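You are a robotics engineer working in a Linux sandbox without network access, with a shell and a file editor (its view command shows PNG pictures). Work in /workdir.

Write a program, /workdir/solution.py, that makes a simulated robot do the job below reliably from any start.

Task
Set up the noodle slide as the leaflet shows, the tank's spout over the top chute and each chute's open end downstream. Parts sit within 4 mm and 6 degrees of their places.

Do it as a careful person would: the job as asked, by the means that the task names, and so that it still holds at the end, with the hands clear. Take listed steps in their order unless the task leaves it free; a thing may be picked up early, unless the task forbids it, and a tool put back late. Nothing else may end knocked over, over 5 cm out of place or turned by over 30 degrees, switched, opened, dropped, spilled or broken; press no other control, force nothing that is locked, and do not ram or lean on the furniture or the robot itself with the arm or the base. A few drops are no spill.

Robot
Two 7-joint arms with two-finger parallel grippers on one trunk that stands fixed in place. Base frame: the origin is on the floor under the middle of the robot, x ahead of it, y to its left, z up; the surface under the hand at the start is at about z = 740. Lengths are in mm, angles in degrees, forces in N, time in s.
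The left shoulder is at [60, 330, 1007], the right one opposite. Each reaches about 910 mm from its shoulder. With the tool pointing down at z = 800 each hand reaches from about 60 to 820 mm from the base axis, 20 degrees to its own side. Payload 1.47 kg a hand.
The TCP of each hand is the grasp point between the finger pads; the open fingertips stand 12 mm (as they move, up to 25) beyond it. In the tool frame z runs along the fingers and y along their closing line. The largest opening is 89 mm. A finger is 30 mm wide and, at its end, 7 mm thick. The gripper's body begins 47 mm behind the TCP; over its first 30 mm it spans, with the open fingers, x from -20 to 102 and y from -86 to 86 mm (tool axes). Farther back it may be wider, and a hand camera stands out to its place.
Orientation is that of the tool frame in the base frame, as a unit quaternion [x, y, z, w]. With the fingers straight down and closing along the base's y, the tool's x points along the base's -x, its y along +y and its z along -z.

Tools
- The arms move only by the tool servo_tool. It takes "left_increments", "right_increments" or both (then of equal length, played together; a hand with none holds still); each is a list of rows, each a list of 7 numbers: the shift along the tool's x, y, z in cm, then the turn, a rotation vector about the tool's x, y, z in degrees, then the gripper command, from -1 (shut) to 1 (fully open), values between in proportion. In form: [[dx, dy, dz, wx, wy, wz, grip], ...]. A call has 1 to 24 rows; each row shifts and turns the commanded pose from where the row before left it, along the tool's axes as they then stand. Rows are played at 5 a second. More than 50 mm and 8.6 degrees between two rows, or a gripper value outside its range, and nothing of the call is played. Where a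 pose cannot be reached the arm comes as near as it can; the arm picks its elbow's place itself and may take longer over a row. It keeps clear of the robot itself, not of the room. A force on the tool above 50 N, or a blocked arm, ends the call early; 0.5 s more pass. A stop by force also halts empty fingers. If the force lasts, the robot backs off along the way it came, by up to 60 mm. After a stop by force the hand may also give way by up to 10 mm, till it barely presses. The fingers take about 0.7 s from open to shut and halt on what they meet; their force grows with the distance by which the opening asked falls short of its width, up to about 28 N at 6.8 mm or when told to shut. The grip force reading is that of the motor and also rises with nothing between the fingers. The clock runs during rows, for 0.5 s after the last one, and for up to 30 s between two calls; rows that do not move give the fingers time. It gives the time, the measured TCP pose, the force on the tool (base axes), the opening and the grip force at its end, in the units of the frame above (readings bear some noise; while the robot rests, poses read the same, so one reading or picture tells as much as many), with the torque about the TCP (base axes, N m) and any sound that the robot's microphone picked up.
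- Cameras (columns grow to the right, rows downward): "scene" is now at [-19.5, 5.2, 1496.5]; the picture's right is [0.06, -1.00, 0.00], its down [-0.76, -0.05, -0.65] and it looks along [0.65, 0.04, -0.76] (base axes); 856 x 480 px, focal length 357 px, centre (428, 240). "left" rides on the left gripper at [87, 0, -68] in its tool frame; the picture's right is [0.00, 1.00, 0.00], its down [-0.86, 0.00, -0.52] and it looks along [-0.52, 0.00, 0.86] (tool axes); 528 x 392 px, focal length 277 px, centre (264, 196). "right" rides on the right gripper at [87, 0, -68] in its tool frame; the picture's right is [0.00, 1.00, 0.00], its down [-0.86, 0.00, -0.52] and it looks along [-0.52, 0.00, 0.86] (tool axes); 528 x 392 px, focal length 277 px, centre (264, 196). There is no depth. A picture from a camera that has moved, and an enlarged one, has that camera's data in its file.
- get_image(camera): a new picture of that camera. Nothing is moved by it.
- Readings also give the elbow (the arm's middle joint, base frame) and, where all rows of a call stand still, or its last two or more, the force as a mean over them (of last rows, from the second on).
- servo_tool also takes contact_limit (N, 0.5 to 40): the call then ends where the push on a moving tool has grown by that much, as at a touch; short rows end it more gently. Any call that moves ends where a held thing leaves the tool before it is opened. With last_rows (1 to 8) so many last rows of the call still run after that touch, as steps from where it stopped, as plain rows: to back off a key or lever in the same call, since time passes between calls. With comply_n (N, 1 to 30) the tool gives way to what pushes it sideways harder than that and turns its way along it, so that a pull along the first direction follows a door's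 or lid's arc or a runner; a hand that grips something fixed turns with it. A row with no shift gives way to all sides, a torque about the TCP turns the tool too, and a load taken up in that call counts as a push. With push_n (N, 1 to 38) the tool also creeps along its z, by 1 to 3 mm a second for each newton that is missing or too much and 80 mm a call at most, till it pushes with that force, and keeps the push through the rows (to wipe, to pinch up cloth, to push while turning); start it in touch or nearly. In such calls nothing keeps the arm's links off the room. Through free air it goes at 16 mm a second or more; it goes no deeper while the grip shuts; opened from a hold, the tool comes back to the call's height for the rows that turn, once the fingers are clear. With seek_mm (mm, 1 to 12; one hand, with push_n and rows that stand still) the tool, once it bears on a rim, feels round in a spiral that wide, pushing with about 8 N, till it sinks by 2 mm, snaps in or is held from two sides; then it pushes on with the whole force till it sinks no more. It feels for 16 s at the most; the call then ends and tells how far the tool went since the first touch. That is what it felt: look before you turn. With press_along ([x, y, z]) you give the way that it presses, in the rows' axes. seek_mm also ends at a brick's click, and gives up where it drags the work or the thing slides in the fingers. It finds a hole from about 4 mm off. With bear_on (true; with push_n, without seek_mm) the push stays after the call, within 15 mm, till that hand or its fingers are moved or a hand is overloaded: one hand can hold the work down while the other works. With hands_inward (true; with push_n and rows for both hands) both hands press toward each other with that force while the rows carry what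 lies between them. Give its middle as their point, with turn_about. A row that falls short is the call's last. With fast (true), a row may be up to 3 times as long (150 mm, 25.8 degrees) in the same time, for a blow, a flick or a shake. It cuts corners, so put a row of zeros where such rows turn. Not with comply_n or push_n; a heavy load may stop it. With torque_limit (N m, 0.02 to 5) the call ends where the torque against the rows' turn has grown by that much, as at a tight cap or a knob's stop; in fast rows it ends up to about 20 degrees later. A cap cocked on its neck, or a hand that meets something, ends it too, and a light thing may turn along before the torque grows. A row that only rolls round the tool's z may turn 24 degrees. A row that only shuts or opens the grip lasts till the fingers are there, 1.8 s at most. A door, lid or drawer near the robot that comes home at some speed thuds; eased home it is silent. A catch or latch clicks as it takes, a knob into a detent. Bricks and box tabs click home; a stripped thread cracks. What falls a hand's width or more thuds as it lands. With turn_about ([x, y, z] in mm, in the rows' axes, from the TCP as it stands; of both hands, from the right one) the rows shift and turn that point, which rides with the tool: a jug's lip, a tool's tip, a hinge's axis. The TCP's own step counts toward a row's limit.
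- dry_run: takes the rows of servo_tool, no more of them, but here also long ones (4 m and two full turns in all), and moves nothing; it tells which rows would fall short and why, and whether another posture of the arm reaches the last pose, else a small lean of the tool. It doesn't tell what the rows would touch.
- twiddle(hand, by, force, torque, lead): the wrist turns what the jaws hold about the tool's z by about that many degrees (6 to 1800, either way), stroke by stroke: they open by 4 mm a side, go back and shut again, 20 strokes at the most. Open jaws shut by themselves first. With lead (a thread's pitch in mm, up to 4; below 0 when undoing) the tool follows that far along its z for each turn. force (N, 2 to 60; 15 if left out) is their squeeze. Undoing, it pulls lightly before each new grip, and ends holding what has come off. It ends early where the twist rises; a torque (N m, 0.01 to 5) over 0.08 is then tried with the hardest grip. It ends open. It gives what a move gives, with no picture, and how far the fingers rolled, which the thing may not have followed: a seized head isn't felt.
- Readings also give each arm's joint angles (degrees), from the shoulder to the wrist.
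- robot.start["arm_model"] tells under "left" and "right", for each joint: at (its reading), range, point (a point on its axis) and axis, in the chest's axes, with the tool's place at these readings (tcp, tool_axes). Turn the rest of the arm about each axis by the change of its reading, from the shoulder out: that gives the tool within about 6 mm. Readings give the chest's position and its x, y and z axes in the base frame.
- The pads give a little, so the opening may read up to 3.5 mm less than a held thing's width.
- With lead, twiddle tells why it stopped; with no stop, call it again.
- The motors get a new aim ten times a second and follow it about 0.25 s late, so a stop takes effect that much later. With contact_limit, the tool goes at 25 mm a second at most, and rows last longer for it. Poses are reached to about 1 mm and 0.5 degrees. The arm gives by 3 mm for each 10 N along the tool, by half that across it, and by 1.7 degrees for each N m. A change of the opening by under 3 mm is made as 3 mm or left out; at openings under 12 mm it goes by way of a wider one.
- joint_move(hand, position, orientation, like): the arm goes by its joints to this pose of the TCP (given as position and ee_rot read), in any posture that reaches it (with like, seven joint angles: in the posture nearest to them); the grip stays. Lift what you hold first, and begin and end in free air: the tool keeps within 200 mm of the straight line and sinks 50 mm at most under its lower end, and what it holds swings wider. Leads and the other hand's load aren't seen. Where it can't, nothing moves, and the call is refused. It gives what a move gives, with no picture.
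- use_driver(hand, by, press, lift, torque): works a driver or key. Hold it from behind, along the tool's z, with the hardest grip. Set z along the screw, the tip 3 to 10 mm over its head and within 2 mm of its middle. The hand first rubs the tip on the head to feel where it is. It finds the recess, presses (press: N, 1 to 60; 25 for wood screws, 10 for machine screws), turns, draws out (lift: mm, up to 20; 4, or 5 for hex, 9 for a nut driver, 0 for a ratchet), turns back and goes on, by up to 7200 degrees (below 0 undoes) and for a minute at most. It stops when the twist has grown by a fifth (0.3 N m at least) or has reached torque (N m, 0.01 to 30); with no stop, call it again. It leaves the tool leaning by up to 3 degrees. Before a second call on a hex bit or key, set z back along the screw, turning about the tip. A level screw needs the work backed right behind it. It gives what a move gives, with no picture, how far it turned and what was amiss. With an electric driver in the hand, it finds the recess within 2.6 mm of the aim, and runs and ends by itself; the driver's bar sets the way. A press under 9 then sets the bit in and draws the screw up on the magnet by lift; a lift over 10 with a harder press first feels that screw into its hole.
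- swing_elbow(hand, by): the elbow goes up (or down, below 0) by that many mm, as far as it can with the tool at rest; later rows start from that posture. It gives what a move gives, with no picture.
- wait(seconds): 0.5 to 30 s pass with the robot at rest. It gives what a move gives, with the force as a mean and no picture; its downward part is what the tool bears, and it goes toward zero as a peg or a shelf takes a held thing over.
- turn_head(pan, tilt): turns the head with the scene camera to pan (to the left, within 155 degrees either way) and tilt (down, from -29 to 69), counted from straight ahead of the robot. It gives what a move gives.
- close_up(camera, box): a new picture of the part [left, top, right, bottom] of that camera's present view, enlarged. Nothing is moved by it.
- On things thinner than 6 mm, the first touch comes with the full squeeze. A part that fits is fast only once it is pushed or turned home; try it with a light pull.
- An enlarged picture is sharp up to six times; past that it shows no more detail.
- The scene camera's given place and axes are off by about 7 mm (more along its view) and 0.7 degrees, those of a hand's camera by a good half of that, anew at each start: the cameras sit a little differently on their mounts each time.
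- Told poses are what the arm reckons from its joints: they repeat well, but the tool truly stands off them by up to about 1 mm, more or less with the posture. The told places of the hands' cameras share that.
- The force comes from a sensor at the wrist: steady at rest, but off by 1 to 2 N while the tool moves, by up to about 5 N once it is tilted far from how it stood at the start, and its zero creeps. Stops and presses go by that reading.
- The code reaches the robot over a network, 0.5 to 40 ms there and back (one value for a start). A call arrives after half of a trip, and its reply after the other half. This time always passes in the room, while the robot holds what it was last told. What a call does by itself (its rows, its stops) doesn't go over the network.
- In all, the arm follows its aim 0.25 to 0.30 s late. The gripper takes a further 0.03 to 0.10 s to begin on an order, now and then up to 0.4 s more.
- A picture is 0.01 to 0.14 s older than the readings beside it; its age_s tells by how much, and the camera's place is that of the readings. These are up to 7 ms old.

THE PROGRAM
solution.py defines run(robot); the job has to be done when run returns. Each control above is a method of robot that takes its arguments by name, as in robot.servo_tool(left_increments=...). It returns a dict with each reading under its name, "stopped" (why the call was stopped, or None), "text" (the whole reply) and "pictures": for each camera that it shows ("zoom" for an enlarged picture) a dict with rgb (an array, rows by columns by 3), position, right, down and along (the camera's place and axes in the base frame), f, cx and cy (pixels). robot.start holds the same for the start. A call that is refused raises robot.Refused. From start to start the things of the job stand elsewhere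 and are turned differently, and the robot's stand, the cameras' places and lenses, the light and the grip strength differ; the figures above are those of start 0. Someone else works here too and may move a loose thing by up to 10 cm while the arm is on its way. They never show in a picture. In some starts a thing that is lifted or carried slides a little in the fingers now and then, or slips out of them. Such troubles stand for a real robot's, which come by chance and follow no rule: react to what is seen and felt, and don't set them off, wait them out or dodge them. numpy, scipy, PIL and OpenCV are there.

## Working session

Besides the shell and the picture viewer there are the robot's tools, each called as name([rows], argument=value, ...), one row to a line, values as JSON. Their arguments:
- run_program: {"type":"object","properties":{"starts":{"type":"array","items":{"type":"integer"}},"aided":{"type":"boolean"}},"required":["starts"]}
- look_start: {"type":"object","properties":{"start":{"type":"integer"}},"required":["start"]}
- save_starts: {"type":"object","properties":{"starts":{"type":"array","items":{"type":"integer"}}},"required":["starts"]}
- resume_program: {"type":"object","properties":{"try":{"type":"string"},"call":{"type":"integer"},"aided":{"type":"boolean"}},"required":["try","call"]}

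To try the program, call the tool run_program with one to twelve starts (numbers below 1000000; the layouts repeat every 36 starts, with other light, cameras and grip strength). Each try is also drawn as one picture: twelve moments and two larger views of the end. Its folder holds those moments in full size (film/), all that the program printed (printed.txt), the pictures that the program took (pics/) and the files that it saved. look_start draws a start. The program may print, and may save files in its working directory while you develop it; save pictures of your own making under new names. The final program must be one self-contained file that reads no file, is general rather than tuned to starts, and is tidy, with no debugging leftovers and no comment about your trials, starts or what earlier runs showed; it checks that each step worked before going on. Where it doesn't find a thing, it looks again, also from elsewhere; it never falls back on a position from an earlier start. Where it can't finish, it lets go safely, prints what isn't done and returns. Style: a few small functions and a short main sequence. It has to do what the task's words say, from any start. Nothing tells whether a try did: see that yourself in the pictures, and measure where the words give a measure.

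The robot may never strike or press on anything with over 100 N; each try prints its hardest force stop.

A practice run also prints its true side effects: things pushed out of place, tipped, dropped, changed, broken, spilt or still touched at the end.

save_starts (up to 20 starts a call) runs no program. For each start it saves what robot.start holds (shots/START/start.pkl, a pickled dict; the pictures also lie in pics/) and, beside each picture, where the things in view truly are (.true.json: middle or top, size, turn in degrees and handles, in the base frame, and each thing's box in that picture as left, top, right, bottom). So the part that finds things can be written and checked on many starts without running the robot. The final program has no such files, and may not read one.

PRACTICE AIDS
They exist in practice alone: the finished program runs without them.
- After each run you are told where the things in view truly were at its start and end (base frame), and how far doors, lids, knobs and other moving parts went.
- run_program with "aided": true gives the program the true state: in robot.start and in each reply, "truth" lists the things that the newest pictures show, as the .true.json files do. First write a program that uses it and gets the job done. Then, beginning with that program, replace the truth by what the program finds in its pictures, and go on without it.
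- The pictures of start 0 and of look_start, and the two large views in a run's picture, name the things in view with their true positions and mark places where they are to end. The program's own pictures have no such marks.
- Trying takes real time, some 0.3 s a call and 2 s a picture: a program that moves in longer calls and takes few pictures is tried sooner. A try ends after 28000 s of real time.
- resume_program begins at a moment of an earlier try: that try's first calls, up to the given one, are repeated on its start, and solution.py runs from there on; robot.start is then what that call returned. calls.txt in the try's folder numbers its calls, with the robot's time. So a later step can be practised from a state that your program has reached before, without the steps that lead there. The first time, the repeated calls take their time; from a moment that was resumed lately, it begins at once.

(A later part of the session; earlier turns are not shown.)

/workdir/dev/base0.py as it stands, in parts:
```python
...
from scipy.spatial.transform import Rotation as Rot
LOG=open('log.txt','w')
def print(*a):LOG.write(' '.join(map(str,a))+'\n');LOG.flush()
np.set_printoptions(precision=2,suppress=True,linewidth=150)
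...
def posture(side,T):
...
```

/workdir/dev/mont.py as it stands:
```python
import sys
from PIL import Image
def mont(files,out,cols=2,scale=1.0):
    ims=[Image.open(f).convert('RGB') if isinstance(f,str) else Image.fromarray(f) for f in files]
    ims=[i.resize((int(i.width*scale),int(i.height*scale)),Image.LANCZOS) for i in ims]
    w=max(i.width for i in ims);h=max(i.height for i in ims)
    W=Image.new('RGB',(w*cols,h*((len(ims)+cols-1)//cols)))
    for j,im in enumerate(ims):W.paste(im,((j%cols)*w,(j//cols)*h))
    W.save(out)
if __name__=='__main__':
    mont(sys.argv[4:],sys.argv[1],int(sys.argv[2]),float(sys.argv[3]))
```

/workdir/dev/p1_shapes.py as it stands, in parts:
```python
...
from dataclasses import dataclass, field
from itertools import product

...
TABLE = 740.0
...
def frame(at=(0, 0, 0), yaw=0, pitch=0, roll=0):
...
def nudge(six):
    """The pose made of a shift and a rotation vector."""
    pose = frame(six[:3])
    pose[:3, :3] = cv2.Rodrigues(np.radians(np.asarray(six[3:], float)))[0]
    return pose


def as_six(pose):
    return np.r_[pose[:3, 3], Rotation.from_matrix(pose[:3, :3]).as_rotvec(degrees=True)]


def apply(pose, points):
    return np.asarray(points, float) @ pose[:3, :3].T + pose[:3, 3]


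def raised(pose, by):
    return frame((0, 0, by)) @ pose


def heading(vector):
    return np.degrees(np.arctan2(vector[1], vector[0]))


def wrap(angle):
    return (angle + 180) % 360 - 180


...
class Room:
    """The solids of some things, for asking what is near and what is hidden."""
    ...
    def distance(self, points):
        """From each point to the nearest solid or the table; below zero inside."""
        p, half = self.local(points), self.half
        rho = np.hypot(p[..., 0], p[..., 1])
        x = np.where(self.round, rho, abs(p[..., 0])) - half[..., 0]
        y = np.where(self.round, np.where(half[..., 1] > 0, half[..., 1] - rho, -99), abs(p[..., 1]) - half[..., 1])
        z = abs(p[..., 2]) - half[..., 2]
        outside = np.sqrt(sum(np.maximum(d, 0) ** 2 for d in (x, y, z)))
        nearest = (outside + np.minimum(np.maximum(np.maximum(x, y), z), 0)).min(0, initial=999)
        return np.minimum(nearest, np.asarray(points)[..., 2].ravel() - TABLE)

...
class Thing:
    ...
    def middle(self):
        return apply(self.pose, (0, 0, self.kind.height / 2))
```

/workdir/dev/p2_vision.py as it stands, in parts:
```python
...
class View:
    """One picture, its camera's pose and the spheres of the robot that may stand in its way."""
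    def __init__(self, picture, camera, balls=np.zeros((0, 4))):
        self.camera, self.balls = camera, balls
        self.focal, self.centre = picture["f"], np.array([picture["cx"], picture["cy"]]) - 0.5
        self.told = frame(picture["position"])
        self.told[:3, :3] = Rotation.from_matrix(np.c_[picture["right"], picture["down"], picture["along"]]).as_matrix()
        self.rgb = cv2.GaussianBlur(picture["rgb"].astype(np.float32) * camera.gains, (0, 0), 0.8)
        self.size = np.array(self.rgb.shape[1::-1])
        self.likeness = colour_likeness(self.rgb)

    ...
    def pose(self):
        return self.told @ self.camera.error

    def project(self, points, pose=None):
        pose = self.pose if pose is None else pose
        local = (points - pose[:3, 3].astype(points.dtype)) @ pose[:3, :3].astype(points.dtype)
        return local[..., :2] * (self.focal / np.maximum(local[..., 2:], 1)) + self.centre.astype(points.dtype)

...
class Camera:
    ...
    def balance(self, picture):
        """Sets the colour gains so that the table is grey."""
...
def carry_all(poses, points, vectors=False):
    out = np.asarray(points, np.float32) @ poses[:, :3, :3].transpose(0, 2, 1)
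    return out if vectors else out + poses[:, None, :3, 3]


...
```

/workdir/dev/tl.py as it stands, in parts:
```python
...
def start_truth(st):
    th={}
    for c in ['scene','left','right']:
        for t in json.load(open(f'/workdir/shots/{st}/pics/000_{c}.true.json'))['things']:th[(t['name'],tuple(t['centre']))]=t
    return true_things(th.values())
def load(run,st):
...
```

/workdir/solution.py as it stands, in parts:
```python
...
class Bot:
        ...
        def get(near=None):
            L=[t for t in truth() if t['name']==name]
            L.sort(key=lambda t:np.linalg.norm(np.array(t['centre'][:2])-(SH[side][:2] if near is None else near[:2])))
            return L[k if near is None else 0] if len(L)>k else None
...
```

```bash
cd /workdir/dev; cat > q1.py <<'E'
from tl import *
S=pickle.load(open('/workdir/shots/0/start.pkl','rb'))
print(S.keys())
for s in('left','right'):print([j['range'] for j in S['arm_model'][s]['joints']] if 'joints' in S['arm_model'][s] else S['arm_model'][s])
for st in range(20):
    S=pickle.load(open(f'/workdir/shots/{st}/start.pkl','rb'))
    T=start_truth(st)
    print(st,S['chest position'],np.round(S['pictures']['scene']['f']),' '.join('%s(%d,%d,%d)'%(''.join(w[0]+w[-1] for w in t.kind.name.split()),*t.pose[:2,3],heading(t.pose[:3,0])) if t.kind.period else '%s(%d,%d)'%(''.join(w[0]+w[-1] for w in t.kind.name.split()),*t.pose[:2,3]) for t in T if t.kind.name not in('medium post','long post')),set(t.pose[2,3] for t in T))
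E
python3 q1.py
```

```text
dict_keys(['stopped', 'text', 't', 'left_position', 'left_ee_rot', 'left_ft_force', 'left_torque', 'left_gripper_width', 'left_grasp_force', 'left_joint angles', 'left_elbow', 'right_position', 'right_ee_rot', 'right_ft_force', 'right_torque', 'right_gripper_width', 'right_grasp_force', 'right_joint angles', 'right_elbow', 'chest position', 'chest axes', 'head pan, tilt', 'pictures', 'arm_model'])
{'at': [108.81, -49.24, -81.67, 101.64, -48.58, 88.57, -146.96], 'range': [[-175.0, 175.0], [-116.0, 118.0], [-175.0, 175.0], [-3.0, 181.0], [-175.0, 175.0], [-95.0, 178.0], [-175.0, 175.0]], 'point': [[60.0, 330.0, 0.0], [60.0, 330.0, 0.0], [131.6, 540.1, 191.3], [179.1, 518.6, 197.1], [498.9, 380.0, 240.0], [498.9, 380.0, 240.0], [562.7, 338.5, 143.1]], 'axis': [[0.0, 0.0, -1.0], [0.9466, -0.3225, 0.0], [-0.2443, -0.717, -0.6529], [0.3455, 0.5648, -0.7495], [-0.8381, 0.545, 0.0243], [0.5451, 0.8383, 0.0002], [-0.0008, 0.0002, 1.0]], 'slides': [False, False, False, False, False, False, False], 'tcp': [562.8, 338.5, -6.7], 'tool_axes': [[-1.0, -0.0001, -0.0008], [-0.0001, 1.0, -0.0002], [0.0008, -0.0002, -1.0]]}
{'at': [83.25, -19.42, -49.95, 116.89, -15.18, 76.38, -141.34], 'range': [[-175.0, 175.0], [-116.0, 118.0], [-175.0, 175.0], [-3.0, 181.0], [-175.0, 175.0], [-95.0, 178.0], [-175.0, 175.0]], 'point': [[60.0, -330.0, 0.0], [60.0, -330.0, 0.0], [48.5, -426.7, 276.3], [92.2, -399.8, 287.6], [378.7, -196.9, 279.5], [378.7, -196.9, 279.5], [438.1, -149.5, 182.5]], 'axis': [[0.0, 0.0, 1.0], [-0.9931, 0.1176, 0.0], [-0.0391, -0.3302, 0.9431], [-0.5542, 0.7925, 0.2545], [0.7593, 0.6066, -0.2358], [-0.6242, 0.7813, 0.0], [-0.0002, -0.0002, -1.0]], 'slides': [False, False, False, False, False, False, False], 'tcp': [438.0, -149.5, 32.7], 'tool_axes':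 [[-1.0, 0.0006, 0.0002], [0.0006, 1.0, -0.0002], [-0.0002, -0.0002, -1.0]]}
0 [0.1, 0.0, 1007.1] 357.0 bd(580,82,-82) stpt(706,-416) stpt(751,-139) ltpt(685,-336) lgce(778,443,-77) stce(536,504,-94) lgce(447,436,88) pl(539,-235) sr(528,-423) cp(437,-181) cp(425,-284) tk(629,534,40) {np.float64(746.0), np.float64(740.0)}
1 [-0.1, 0.0, 1006.9] 335.0 bd(557,10,-88) stpt(820,-308) stpt(733,-114) ltpt(702,-391) lgce(582,246,-179) stce(544,452,170) lgce(513,318,-175) pl(507,-299) sr(492,-437) cp(457,-583) cp(377,-92) tk(847,297,89) {np.float64(746.0), np.float64(740.0)}
2 [0.1, 0.0, 1007.0] 306.0 bd(577,47,-91) stpt(410,61) stpt(460,-508) ltpt(754,-369) lgce(561,283,-178) stce(570,571,-140) lgce(496,403,-170) pl(538,-233) sr(580,-408) cp(401,-161) cp(410,-329) tk(682,417,91) {np.float64(746.0), np.float64(740.0)}
3 [-0.1, 0.1, 1007.0] 337.0 bd(529,124,-91) stpt(430,-378) stpt(379,-12) ltpt(697,-272) lgce(510,398,-174) stce(411,640,42) lgce(497,486,180) pl(526,-144) sr(473,-281) cp(363,-107) cp(350,-234) tk(646,588,-48) {np.float64(746.0), np.float64(740.0)}
4 [-0.0, 0.2, 1007.0] 318.0 bd(531,94,177) stpt(714,-203) stpt(724,-110) ltpt(633,-222) lgce(471,329,145) stce(440,550,180) lgce(552,474,-176) pl(480,-116) sr(562,-358) cp(367,-98) cp(360,-251) tk(593,569,100) {np.float64(746.0), np.float64(740.0)}
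5 [0.1, 0.0, 1006.9] 287.0 bd(560,146,-96) stpt(573,-357) stpt(650,-369) ltpt(685,-223) lgce(514,402,-172) stce(347,435,92) lgce(702,533,169) pl(507,-177) sr(482,-357) cp(366,76) cp(370,-74) tk(474,517,170) {np.float64(746.0), np.float64(740.0)}
6 [0.0, -0.1, 1007.0] 333.0 bd(520,40,-90) stpt(765,-337) stpt(599,-481) ltpt(663,-335) lgce(541,280,173) stce(461,500,-36) lgce(488,364,-179) pl(455,-235) sr(478,-400) cp(419,-524) cp(351,-11) tk(669,528,-105) {np.float64(746.0), np.float64(740.0)}
7 [0.1, 0.1, 1007.1] 300.0 bd(510,145,72) stpt(502,-425) stpt(291,-265) ltpt(628,-282) lgce(466,408,-178) stce(424,623,3) lgce(421,491,172) pl(420,-152) sr(466,-292) cp(280,-79) cp(289,35) tk(617,549,-8) {np.float64(746.0), np.float64(740.0)}
8 [-0.0, 0.0, 1007.1] 318.0 bd(463,30,-91) stpt(493,-238) stpt(666,-116) ltpt(596,-340) lgce(492,297,177) stce(414,548,41) lgce(412,394,-171) pl(766,-292) sr(407,-382) cp(289,-58) cp(276,-334) tk(619,472,-179) {np.float64(746.0), np.float64(740.0)}
9 [-0.0, 0.2, 1007.0] 324.0 bd(666,135,-90) stpt(831,-179) stpt(814,-99) ltpt(736,-241) lgce(650,402,-2) stce(485,626,170) lgce(574,486,178) pl(582,-154) sr(712,-411) cp(472,-85) cp(525,-256) tk(621,591,7) {np.float64(746.0), np.float64(740.0)}
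10 [-0.1, 0.1, 1007.0] 318.0 bd(433,237,-95) stpt(599,336) stpt(654,206) ltpt(624,-179) lgce(722,482,88) stce(402,590,-179) lgce(419,521,3) pl(438,-64) sr(377,-357) cp(337,-180) cp(325,-37) tk(444,705,25) {np.float64(746.0), np.float64(740.0)}
11 [-0.0, -0.0, 1007.0] 376.0 bd(593,-6,-82) stpt(401,-350) stpt(408,-133) ltpt(745,-414) lgce(568,249,-177) stce(547,475,-130) lgce(560,323,180) pl(537,-295) sr(580,-440) cp(414,-269) cp(437,-412) tk(752,491,-78) {np.float64(746.0), np.float64(740.0)}
12 [0.1, 0.0, 1007.0] 342.0 bd(563,59,4) stpt(669,-149) stpt(578,-132) ltpt(772,-341) lgce(560,295,180) stce(588,569,-23) lgce(551,394,172) pl(559,-261) sr(559,-409) cp(463,-129) cp(418,-244) tk(682,228,178) {np.float64(746.0), np.float64(740.0)}
13 [-0.1, -0.1, 1007.0] 378.0 bd(520,40,-90) stpt(695,-54) stpt(691,113) ltpt(652,-334) lgce(526,289,-178) stce(384,533,42) lgce(573,389,10) pl(482,-242) sr(485,-374) cp(355,-101) cp(370,-255) tk(543,555,-161) {np.float64(746.0), np.float64(740.0)}
14 [0.0, -0.0, 1006.9] 370.0 bd(530,59,-93) stpt(712,-87) stpt(413,-340) ltpt(700,-331) lgce(560,295,180) stce(548,542,-67) lgce(505,381,179) pl(536,-252) sr(522,-422) cp(425,-196) cp(706,-468) tk(797,478,-136) {np.float64(746.0), np.float64(740.0)}
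15 [0.1, 0.1, 1007.1] 308.0 bd(566,65,-88) stpt(809,-413) stpt(674,-428) ltpt(692,-328) lgce(563,307,-177) stce(501,499,180) lgce(551,386,-178) pl(522,-245) sr(524,-487) cp(386,-241) cp(400,-120) tk(748,538,39) {np.float64(746.0), np.float64(740.0)}
16 [-0.1, 0.0, 1007.0] 319.0 bd(479,82,-99) stpt(672,177) stpt(713,-301) ltpt(646,-290) lgce(504,361,180) stce(443,576,-109) lgce(510,423,180) pl(356,-408) sr(491,-337) cp(494,-211) cp(509,-463) tk(586,516,176) {np.float64(746.0), np.float64(740.0)}
17 [0.1, -0.1, 1007.0] 360.0 bd(614,160,-91) stpt(758,3) stpt(478,-224) ltpt(714,-208) lgce(792,468,-1) stce(499,464,121) lgce(672,646,-28) pl(465,-122) sr(554,-392) cp(420,-291) cp(449,69) tk(474,635,161) {np.float64(746.0), np.float64(740.0)}
18 [-0.1, 0.0, 1006.9] 314.0 bd(595,154,87) stpt(722,-149) ltpt(640,-212) lgce(531,407,-179) stce(438,623,-98) lgce(558,580,96) pl(473,-146) sr(471,-289) cp(365,-33) cp(396,70) tk(692,584,-119) ld(356,-282) {np.float64(746.0), np.float64(740.0)}
19 [-0.1, 0.0, 1007.1] 301.0 bd(582,176,-88) stpt(478,-189) stpt(892,-181) ltpt(703,-186) lgce(634,505,176) stce(573,654,80) lgce(466,658,90) pl(516,-102) sr(578,-332) cp(414,33) cp(411,-155) tk(702,601,7) {np.float64(746.0), np.float64(740.0)}
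```

```bash
cd /workdir/dev; cat > p3_arm.py <<'E'


# ---------------------------------------------------------------- the arms

UPPER_ARM, FOREARM, WRIST_BACK, WRIST_ASIDE, WIDEST = 297.7, 351.2, 247.0, 76.0, 89.0


class Trouble(Exception):
    """A step did not go as planned."""


def tool(at, yaw=0, pitch=0, roll=0):
    """Fingers down and the camera toward yaw; pitch swings the fingers toward the camera's side."""
    return frame(at, yaw, -pitch, 180 + roll)


def fingertip(opening):
    """How far the fingers reach beyond the TCP."""
    return np.sqrt(55 ** 2 - (opening / 2 - 9) ** 2) - 29.9


def hand_balls(opening, tip):
    """Spheres (x, y, z, radius) that make up the hand, in the tool's frame."""
    finger = [(x, 3.5, -3.5, 3.5) for x in (-12.5, -6, 0, 6, 12.5)]
    finger += [(x, 6.5, z, 6.5) for x, z in product((-9.5, 0, 9.5), (-14, -24, -34))]
    finger += [(x, y, z, 12) for x in (-6, 6) for y, z in ((12, -46), (20, -60), (29, -74))]
    finger = np.add(finger, (0, opening / 2, tip, 0))
    body = [(0, y, -67, 20) for y in (-32, -16, 0, 16, 32)] + [(0, y, z, 38) for y in (-14, 14) for z in (-100, -130)]
    body += [(0, 0, z, 48) for z in (-170, -205, -240)] + [(90, 0, -78, 26), (68, 0, -115, 20), (48, 0, -148, 22)]
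    return np.vstack([finger, finger * (1, -1, 1, 1), body])


def unit(vectors):
    return vectors / (norm(vectors, axis=-1, keepdims=True) + 1e-9)


class Arm:
    def __init__(self, robot, side):
        self.robot, self.side, self.reply = robot, side, robot.start
        self.sign = 1 if side == "left" else -1
        self.shoulder = np.array([60.0, 330 * self.sign, 1007])
        self.rest = tool((230, 680 * self.sign, 1150), 64 * self.sign)
        self.camera = Camera(side)
        self.camera.balance(robot.start["pictures"][side])
        self.error = np.eye(4)  # from where the arm tells it is to where it is
        self.grip = 1.0

    def reading(self, name):
        return np.array(self.reply[f"{self.side}_{name}"])

    @property
    def pose(self):
        told = frame(self.reading("position"))
        told[:3, :3] = Rotation.from_quat(self.reading("ee_rot")).as_matrix()
        return self.error @ told

    @property
    def opening(self):
        return float(self.reading("gripper_width"))

    def wrist(self, poses):
        """Where the wrist stands from the shoulder, and the hand's twist from its middle position."""
        x, z = poses[..., :3, 0], poses[..., :3, 2]
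        back = poses[..., :3, 3] - WRIST_BACK * z - self.shoulder
        out = unit(back * (1, 1, 0))
        aside = unit(out - z * (out * z).sum(-1, keepdims=True))
        twist = np.arctan2((np.cross(aside, x) * z).sum(-1), (aside * x).sum(-1))
        return back - WRIST_ASIDE * aside, np.degrees(twist)

    def elbow(self, wrist):
        """Where the raised elbow stands from the shoulder."""
        span = np.clip(norm(wrist, axis=-1, keepdims=True), 60, 648)
        along = (span ** 2 + UPPER_ARM ** 2 - FOREARM ** 2) / (2 * span)
        way = unit(wrist)
        return way * along + unit((0, 0, 1) - way * way[..., 2:]) * np.sqrt(UPPER_ARM ** 2 - along ** 2)

    def strain(self, poses):
        """How awkward each pose is; endless if it is out of reach."""
        wrist, twist = self.wrist(poses)
        span, out = norm(wrist, axis=-1), unit(wrist * (1, 1, 0))
        across = -self.sign * np.degrees(np.arctan2(wrist[..., 1], wrist[..., 0]))
        sideways = abs(np.cross(out, poses[..., :3, 2])[..., 2])
        cost = (0.05 * abs(twist) + 0.4 * np.maximum(abs(twist) - 100, 0) + 15 * sideways + 0.5 * np.maximum(across - 40, 0)
                + 0.3 * np.maximum(span - 600, 0) + 0.3 * np.maximum(200 - span, 0))
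        return np.where((span < 642) & (span > 140) & (wrist[..., 0] > 0) & (abs(twist) < 140) & (across < 65), cost, np.inf)

    def balls(self, poses, opening, tip=None):
        """The spheres of the hand and the forearm at each pose."""
        hand = hand_balls(opening, fingertip(opening) if tip is None else tip)
        wrist = self.wrist(poses)[0][:, None]
        forearm = self.shoulder + wrist + (self.elbow(wrist) - wrist) * np.linspace(0, 1, 6)[:, None]
        centres = np.concatenate([carry_all(poses, hand[:, :3]), forearm], axis=1)
        return np.dstack([centres, np.tile(np.r_[hand[:, 3], [58] * 6], (len(poses), 1))])

    def shadow(self):
        """The spheres of the whole arm as it stands."""
        joints = [self.shoulder + self.wrist(self.pose)[0], self.reading("elbow"), self.shoulder]
        links = [(*point, 70) for a, b in pairwise(joints) for point in np.linspace(a, b, 6)]
        return np.vstack([self.balls(self.pose[None], self.opening)[0], links])

    def clearance(self, poses, room, opening, tip=None):
        balls = self.balls(poses, opening, tip)
        return (room.distance(balls[..., :3]).reshape(len(poses), -1) - balls[..., 3]).min(1)

    def polar(self, pose):
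        """Bearing, distance and height from the shoulder, then yaw from that bearing, pitch and roll."""
        x, y, z = pose[:3, 3] - self.shoulder
        yaw, pitch, roll = Rotation.from_matrix(pose[:3, :3]).as_euler("ZYX", degrees=True)
        return np.array([heading((x, y)), np.hypot(x, y), z, wrap(yaw - heading((x, y))), -pitch, wrap(roll - 180)])

    def sweep(self, start, end):
        """Poses that swing round the shoulder from start to end, drawn in where they are out of reach."""
        a, b = self.polar(start), self.polar(end)
        change = abs(b - a)
        steps = max(norm(change[:3] * (max(a[1], b[1]) / 57, 1, 1)) / 40, norm([b[0] + b[3] - a[0] - a[3], *change[4:]]) / 7.5)
        path = []
        for bearing, distance, height, yaw, pitch, roll in np.linspace(a, b, 2 + int(steps))[1:]:
            out = frame(yaw=bearing)[:3, 0]
            pose = tool(self.shoulder + distance * out + (0, 0, height), bearing + yaw, pitch, roll)
            for _ in range(3):
                span = norm(self.wrist(pose)[0])
                pose[:3, 3] += out * (np.clip(span, 140, 643) - span)
            path.append(pose)
        return path

    def route(self, end, room, load=None, margin=35):
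        """The lowest way up, across and down that keeps clear; load is points in the tool's frame."""
        start = self.pose
        for height in np.arange(max(start[2, 3], end[2, 3]), 1300, 20):
            corners = [start, raised(start, height - start[2, 3]), raised(end, height - end[2, 3]), end]
            legs = [self.sweep(a, b) for a, b in pairwise(corners)]
            across = np.array([legs[0][-1], *legs[1]])
            gap = self.clearance(across, room, self.opening).min()
            if load is not None:
                gap = min(gap, room.distance(carry_all(across, load)).min())
            if gap > margin:
                return legs
        raise Trouble("there is no free way")

    def follow(self, path, step=48.0, **options):
        """Goes straight from pose to pose; tells whether nothing stopped it."""
        rows = []
        for a, b in pairwise([self.pose, *path]):
            change = as_six(inv(a) @ b)
            count = 1 + int(max(norm(change[:3]) / step, norm(change[3:]) / 8.4))
            for here, there in pairwise(nudge(change * i / count) for i in range(count + 1)):
                rows.append([*(as_six(inv(here) @ there) / (10, 10, 10, 1, 1, 1)).tolist(), self.grip])
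        for i in range(0, len(rows), 24):
            self.reply = self.robot.servo_tool(**{f"{self.side}_increments": rows[i:i + 24]}, **options)
            if self.reply["stopped"]:
                return False
        return True

    def move(self, path, **options):
        if not self.follow(path, **options):
            raise Trouble(self.reply["stopped"])
        if norm(self.pose[:3, 3] - path[-1][:3, 3]) > 8:
            raise Trouble(f"the {self.side} arm fell short")

    def travel(self, end, room, load=None, margin=35):
        for leg in self.route(end, room, load, margin):
            if norm(as_six(inv(self.pose) @ leg[-1])) > 2:
                self.move(leg)

    def settle(self, pose):
        """Takes out what error is left after a move."""
        for _ in range(3):
            if norm(as_six(inv(self.pose) @ pose) * (1, 1, 0.5, 3, 3, 3)) < 0.4:
                break
            self.move([pose, pose], step=12)

    def open_to(self, opening):
        self.grip = float(np.clip(2 * opening / WIDEST - 1, -1, 1))
        self.reply = self.robot.servo_tool(**{f"{self.side}_increments": [[0, 0, 0, 0, 0, 0, self.grip]]})

    def unfold(self):
        """Goes from any posture to the rest, with the elbow up and every joint near its middle."""
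        self.follow([raised(self.pose, 1180 - self.pose[2, 3])])
        self.reply = self.robot.joint_move(hand=self.side, position=self.rest[:3, 3].tolist(),
                                           orientation=Rotation.from_matrix(self.rest[:3, :3]).as_quat().tolist(),
                                           like=[-64, -35, 0, 100, 0, 115, 0])

    def look(self):
        picture = self.robot.get_image(camera=self.side)["pictures"][self.side]
        view = View(picture, self.camera, self.balls(self.pose[None], self.opening)[0])
        view.shift = self.error
        return view

    def aimed_at(self, point, distance, yaw, pitch):
        """The tool pose from which the hand's camera looks straight at the point."""
        return tool(point, yaw, pitch) @ frame(-np.array((87, 0, -68)) - distance * np.array((-0.52, 0, 0.855)))
E
sed -i 's/from itertools import product/from itertools import pairwise, product/' p1_shapes.py
python3 - <<'E'
import re
s=open('/workdir/dev/p2_vision.py').read()
s=s.replace("        self.size = np.array","        self.shift = np.eye(4)\n        self.size = np.array").replace("return self.told @ self.camera.error","return self.shift @ self.told @ self.camera.error")
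open('/workdir/dev/p2_vision.py','w').write(s)
s=open('/workdir/dev/p1_shapes.py').read()
s=s.replace("np.asarray(points)[..., 2].ravel() - TABLE","np.asarray(points)[..., 2].ravel() - TABLE")
open('/workdir/dev/p1_shapes.py','w').write(s)
E
python3 --version
python3 - <<'E'
exec(open('/workdir/dev/base0.py').read().replace("LOG=open('log.txt','w')","").replace("def print(*a)","def _p(*a)"))
for s,g in(('left',1),('right',-1)):print(posture(s,pose([230,g*680,1150],tool(g*64))))
E
grep jump /workdir/runs/007_start3/log.txt
```

```text
Python 3.13.15
[-64.09 -15.06   0.   102.39   0.    92.67  -0.09]
[-64.09 -15.06   0.   102.39   0.    92.67  -0.09]
jump t 5.4 left [229.3, 680.0, 1149.9] q [-63.3, -15.0, -0.7, 102.3, -0.1, 92.8, -0.2] elb [48.0, 307.8, 1304.0] F [0.0, 0.0, 0.1] w 88.9 0.0 None
jump t 10.0 right [229.0, -679.6, 1150.1] q [-61.6, -15.1, -2.2, 102.4, -0.5, 92.7, 0.4] elb [46.2, -308.0, 1303.9] F [0.1, -0.1, 0.2] w 88.9 0.0 None
```

```bash
cd /workdir/dev; python3 - <<'E'
s=open('p3_arm.py').read()
s=s.replace("like=[-64, -35, 0, 100, 0, 115, 0]","like=[-64, -15, 0, 102, 0, 93, 0]")
old=s[s.index("            out = frame(yaw=bearing)[:3, 0]"):s.index("        return path\n")]
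new='''            at = self.shoulder + apply(frame(yaw=bearing), (distance, 0, height))
            path.append(self.within_reach(tool(at, bearing + yaw, pitch, roll)))
'''
s=s.replace(old,new)
s=s.replace('''    def sweep(self, start, end):
        """Poses that swing round the shoulder from start to end, drawn in where they are out of reach."""''','''    def within_reach(self, pose):
        """The pose, drawn in or pushed out as far as the arm needs."""
        out = unit((pose[:3, 3] - self.shoulder) * (1, 1, 0))
        for _ in range(4):
            span = norm(self.wrist(pose)[0])
            pose = frame(out * (np.clip(span, 140, 643) - span)) @ pose
        return pose

    def sweep(self, start, end):
        """Poses that swing round the shoulder from start to end."""''')
s=s[:s.index("    def aimed_at")]+'''    def aimed_at(self, point, distance, yaw, pitch):
        """A pose from which the hand's camera looks at the point; yaw counts from the way there."""
        pose = tool(point, heading(point - self.shoulder) + yaw, pitch)
        return self.within_reach(pose @ frame(-np.array((87, 0, -68)) - distance * np.array((-0.52, 0, 0.855))))
'''
open('p3_arm.py','w').write(s)
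E
cat > devlog.py <<'E'


# ---- development logging (not part of the final program)
import pickle, time, traceback
np.set_printoptions(precision=2, suppress=True, linewidth=170)
_LOG = open('log.txt', 'w')
_print = print
def log(*a):
    _LOG.write(' '.join(map(str, a)) + '\n'); _LOG.flush()
def print(*a):
    log('PRINT', *a); _print(*a)
class Spy:
    def __init__(s, robot):
        s._r = robot; s.start = robot.start; s.Refused = robot.Refused; s.calls = []; s.last = robot.start; s.prev = None
    def __getattr__(s, name):
        def call(**k):
            r = getattr(s._r, name)(**k)
            s.calls.append((name, k, r))
            if 'left_position' in r:
                s.last = r
                side = k.get('hand') or ('left' if 'left_increments' in k else 'right')
                rows = k.get(side + '_increments', [])
                log('  c%d t=%.1f %s n=%d %s' % (len(s.calls), r['t'], name[:5], len(rows), side[0]), r[side + '_position'], 'q', np.round(r[side + '_joint angles']).astype(int), 'F', r[side + '_ft_force'], 'w', r[side + '_gripper_width'], {a: b for a, b in k.items() if 'incr' not in a and name == 'servo_tool'} or '', (r['stopped'] or '')[:90], r.get('sound') or '')
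            else:
                log('  c%d' % len(s.calls), name, k if name != 'dry_run' else r['text'][:300])
            if 'truth' in r:
                cur = {(t['name'], tuple(t['centre']), t['yaw'], t['tilt']) for t in r['truth']}
                if s.prev is not None and cur - s.prev: log('      T', sorted(cur - s.prev))
                s.prev = cur if s.prev is None or len(cur) >= 16 else s.prev | cur
            return r
        return call
_run = run
def run(robot):
    global SPY
    SPY = Spy(robot); t0 = time.process_time()
    try:
        _run(SPY)
    except Exception:
        log(traceback.format_exc()); _print(traceback.format_exc()[-1500:])
    finally:
        log('cpu', time.process_time() - t0)
        pickle.dump([('start', {}, robot.start)] + SPY.calls, open('log.pkl', 'wb'))
E
cat > ex5.py <<'E'

def run(robot):
    arms=[Arm(robot,s) for s in('left','right')]
    for a in arms:a.unfold()
    robot.turn_head(pan=0,tilt=50)
    cam=Camera('scene');v=View(robot.get_image(camera='scene')['pictures']['scene'],cam)
    for x,z in((400,740),(780,830)):
        for y in(-390,60,510):
            u=v.project(np.array([x,y,z],float));h=np.array([856,480])*v.focal/357/2.9/2
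            u=np.clip(u,h,v.size-h)
            robot.close_up(camera='scene',box=np.r_[u-h,u+h].astype(int).tolist())
    B=np.array([t['centre'] for t in SPY.last['truth'] if 'board' in t['name']][0],float);B[2]=764
    room=Room([])
    for a in arms:
        looks=[(B,400,110*a.sign,0),(B,380,0,35),(B,400,-110*a.sign,0)]
        looks+=[(np.array([x,y*a.sign+60,740.]),430,0,25) for x,y in((480,450),(750,380),(750 if a.sign>0 else 450,30))]
        for l in looks:
            T=a.aimed_at(*l);a.travel(T,room);log('err',as_six(inv(T)@a.pose),'model',a.wrist(T)[1],a.shoulder+a.elbow(a.wrist(T)[0]),a.reading('elbow'));a.look()
        a.travel(a.rest,room)
E
cat p1_shapes.py p2_vision.py p3_arm.py ex5.py devlog.py > ../solution.py; python3 -c "
import os;os.chdir('/tmp');exec(open('/workdir/solution.py').read())"
```

```text
(no output)
```

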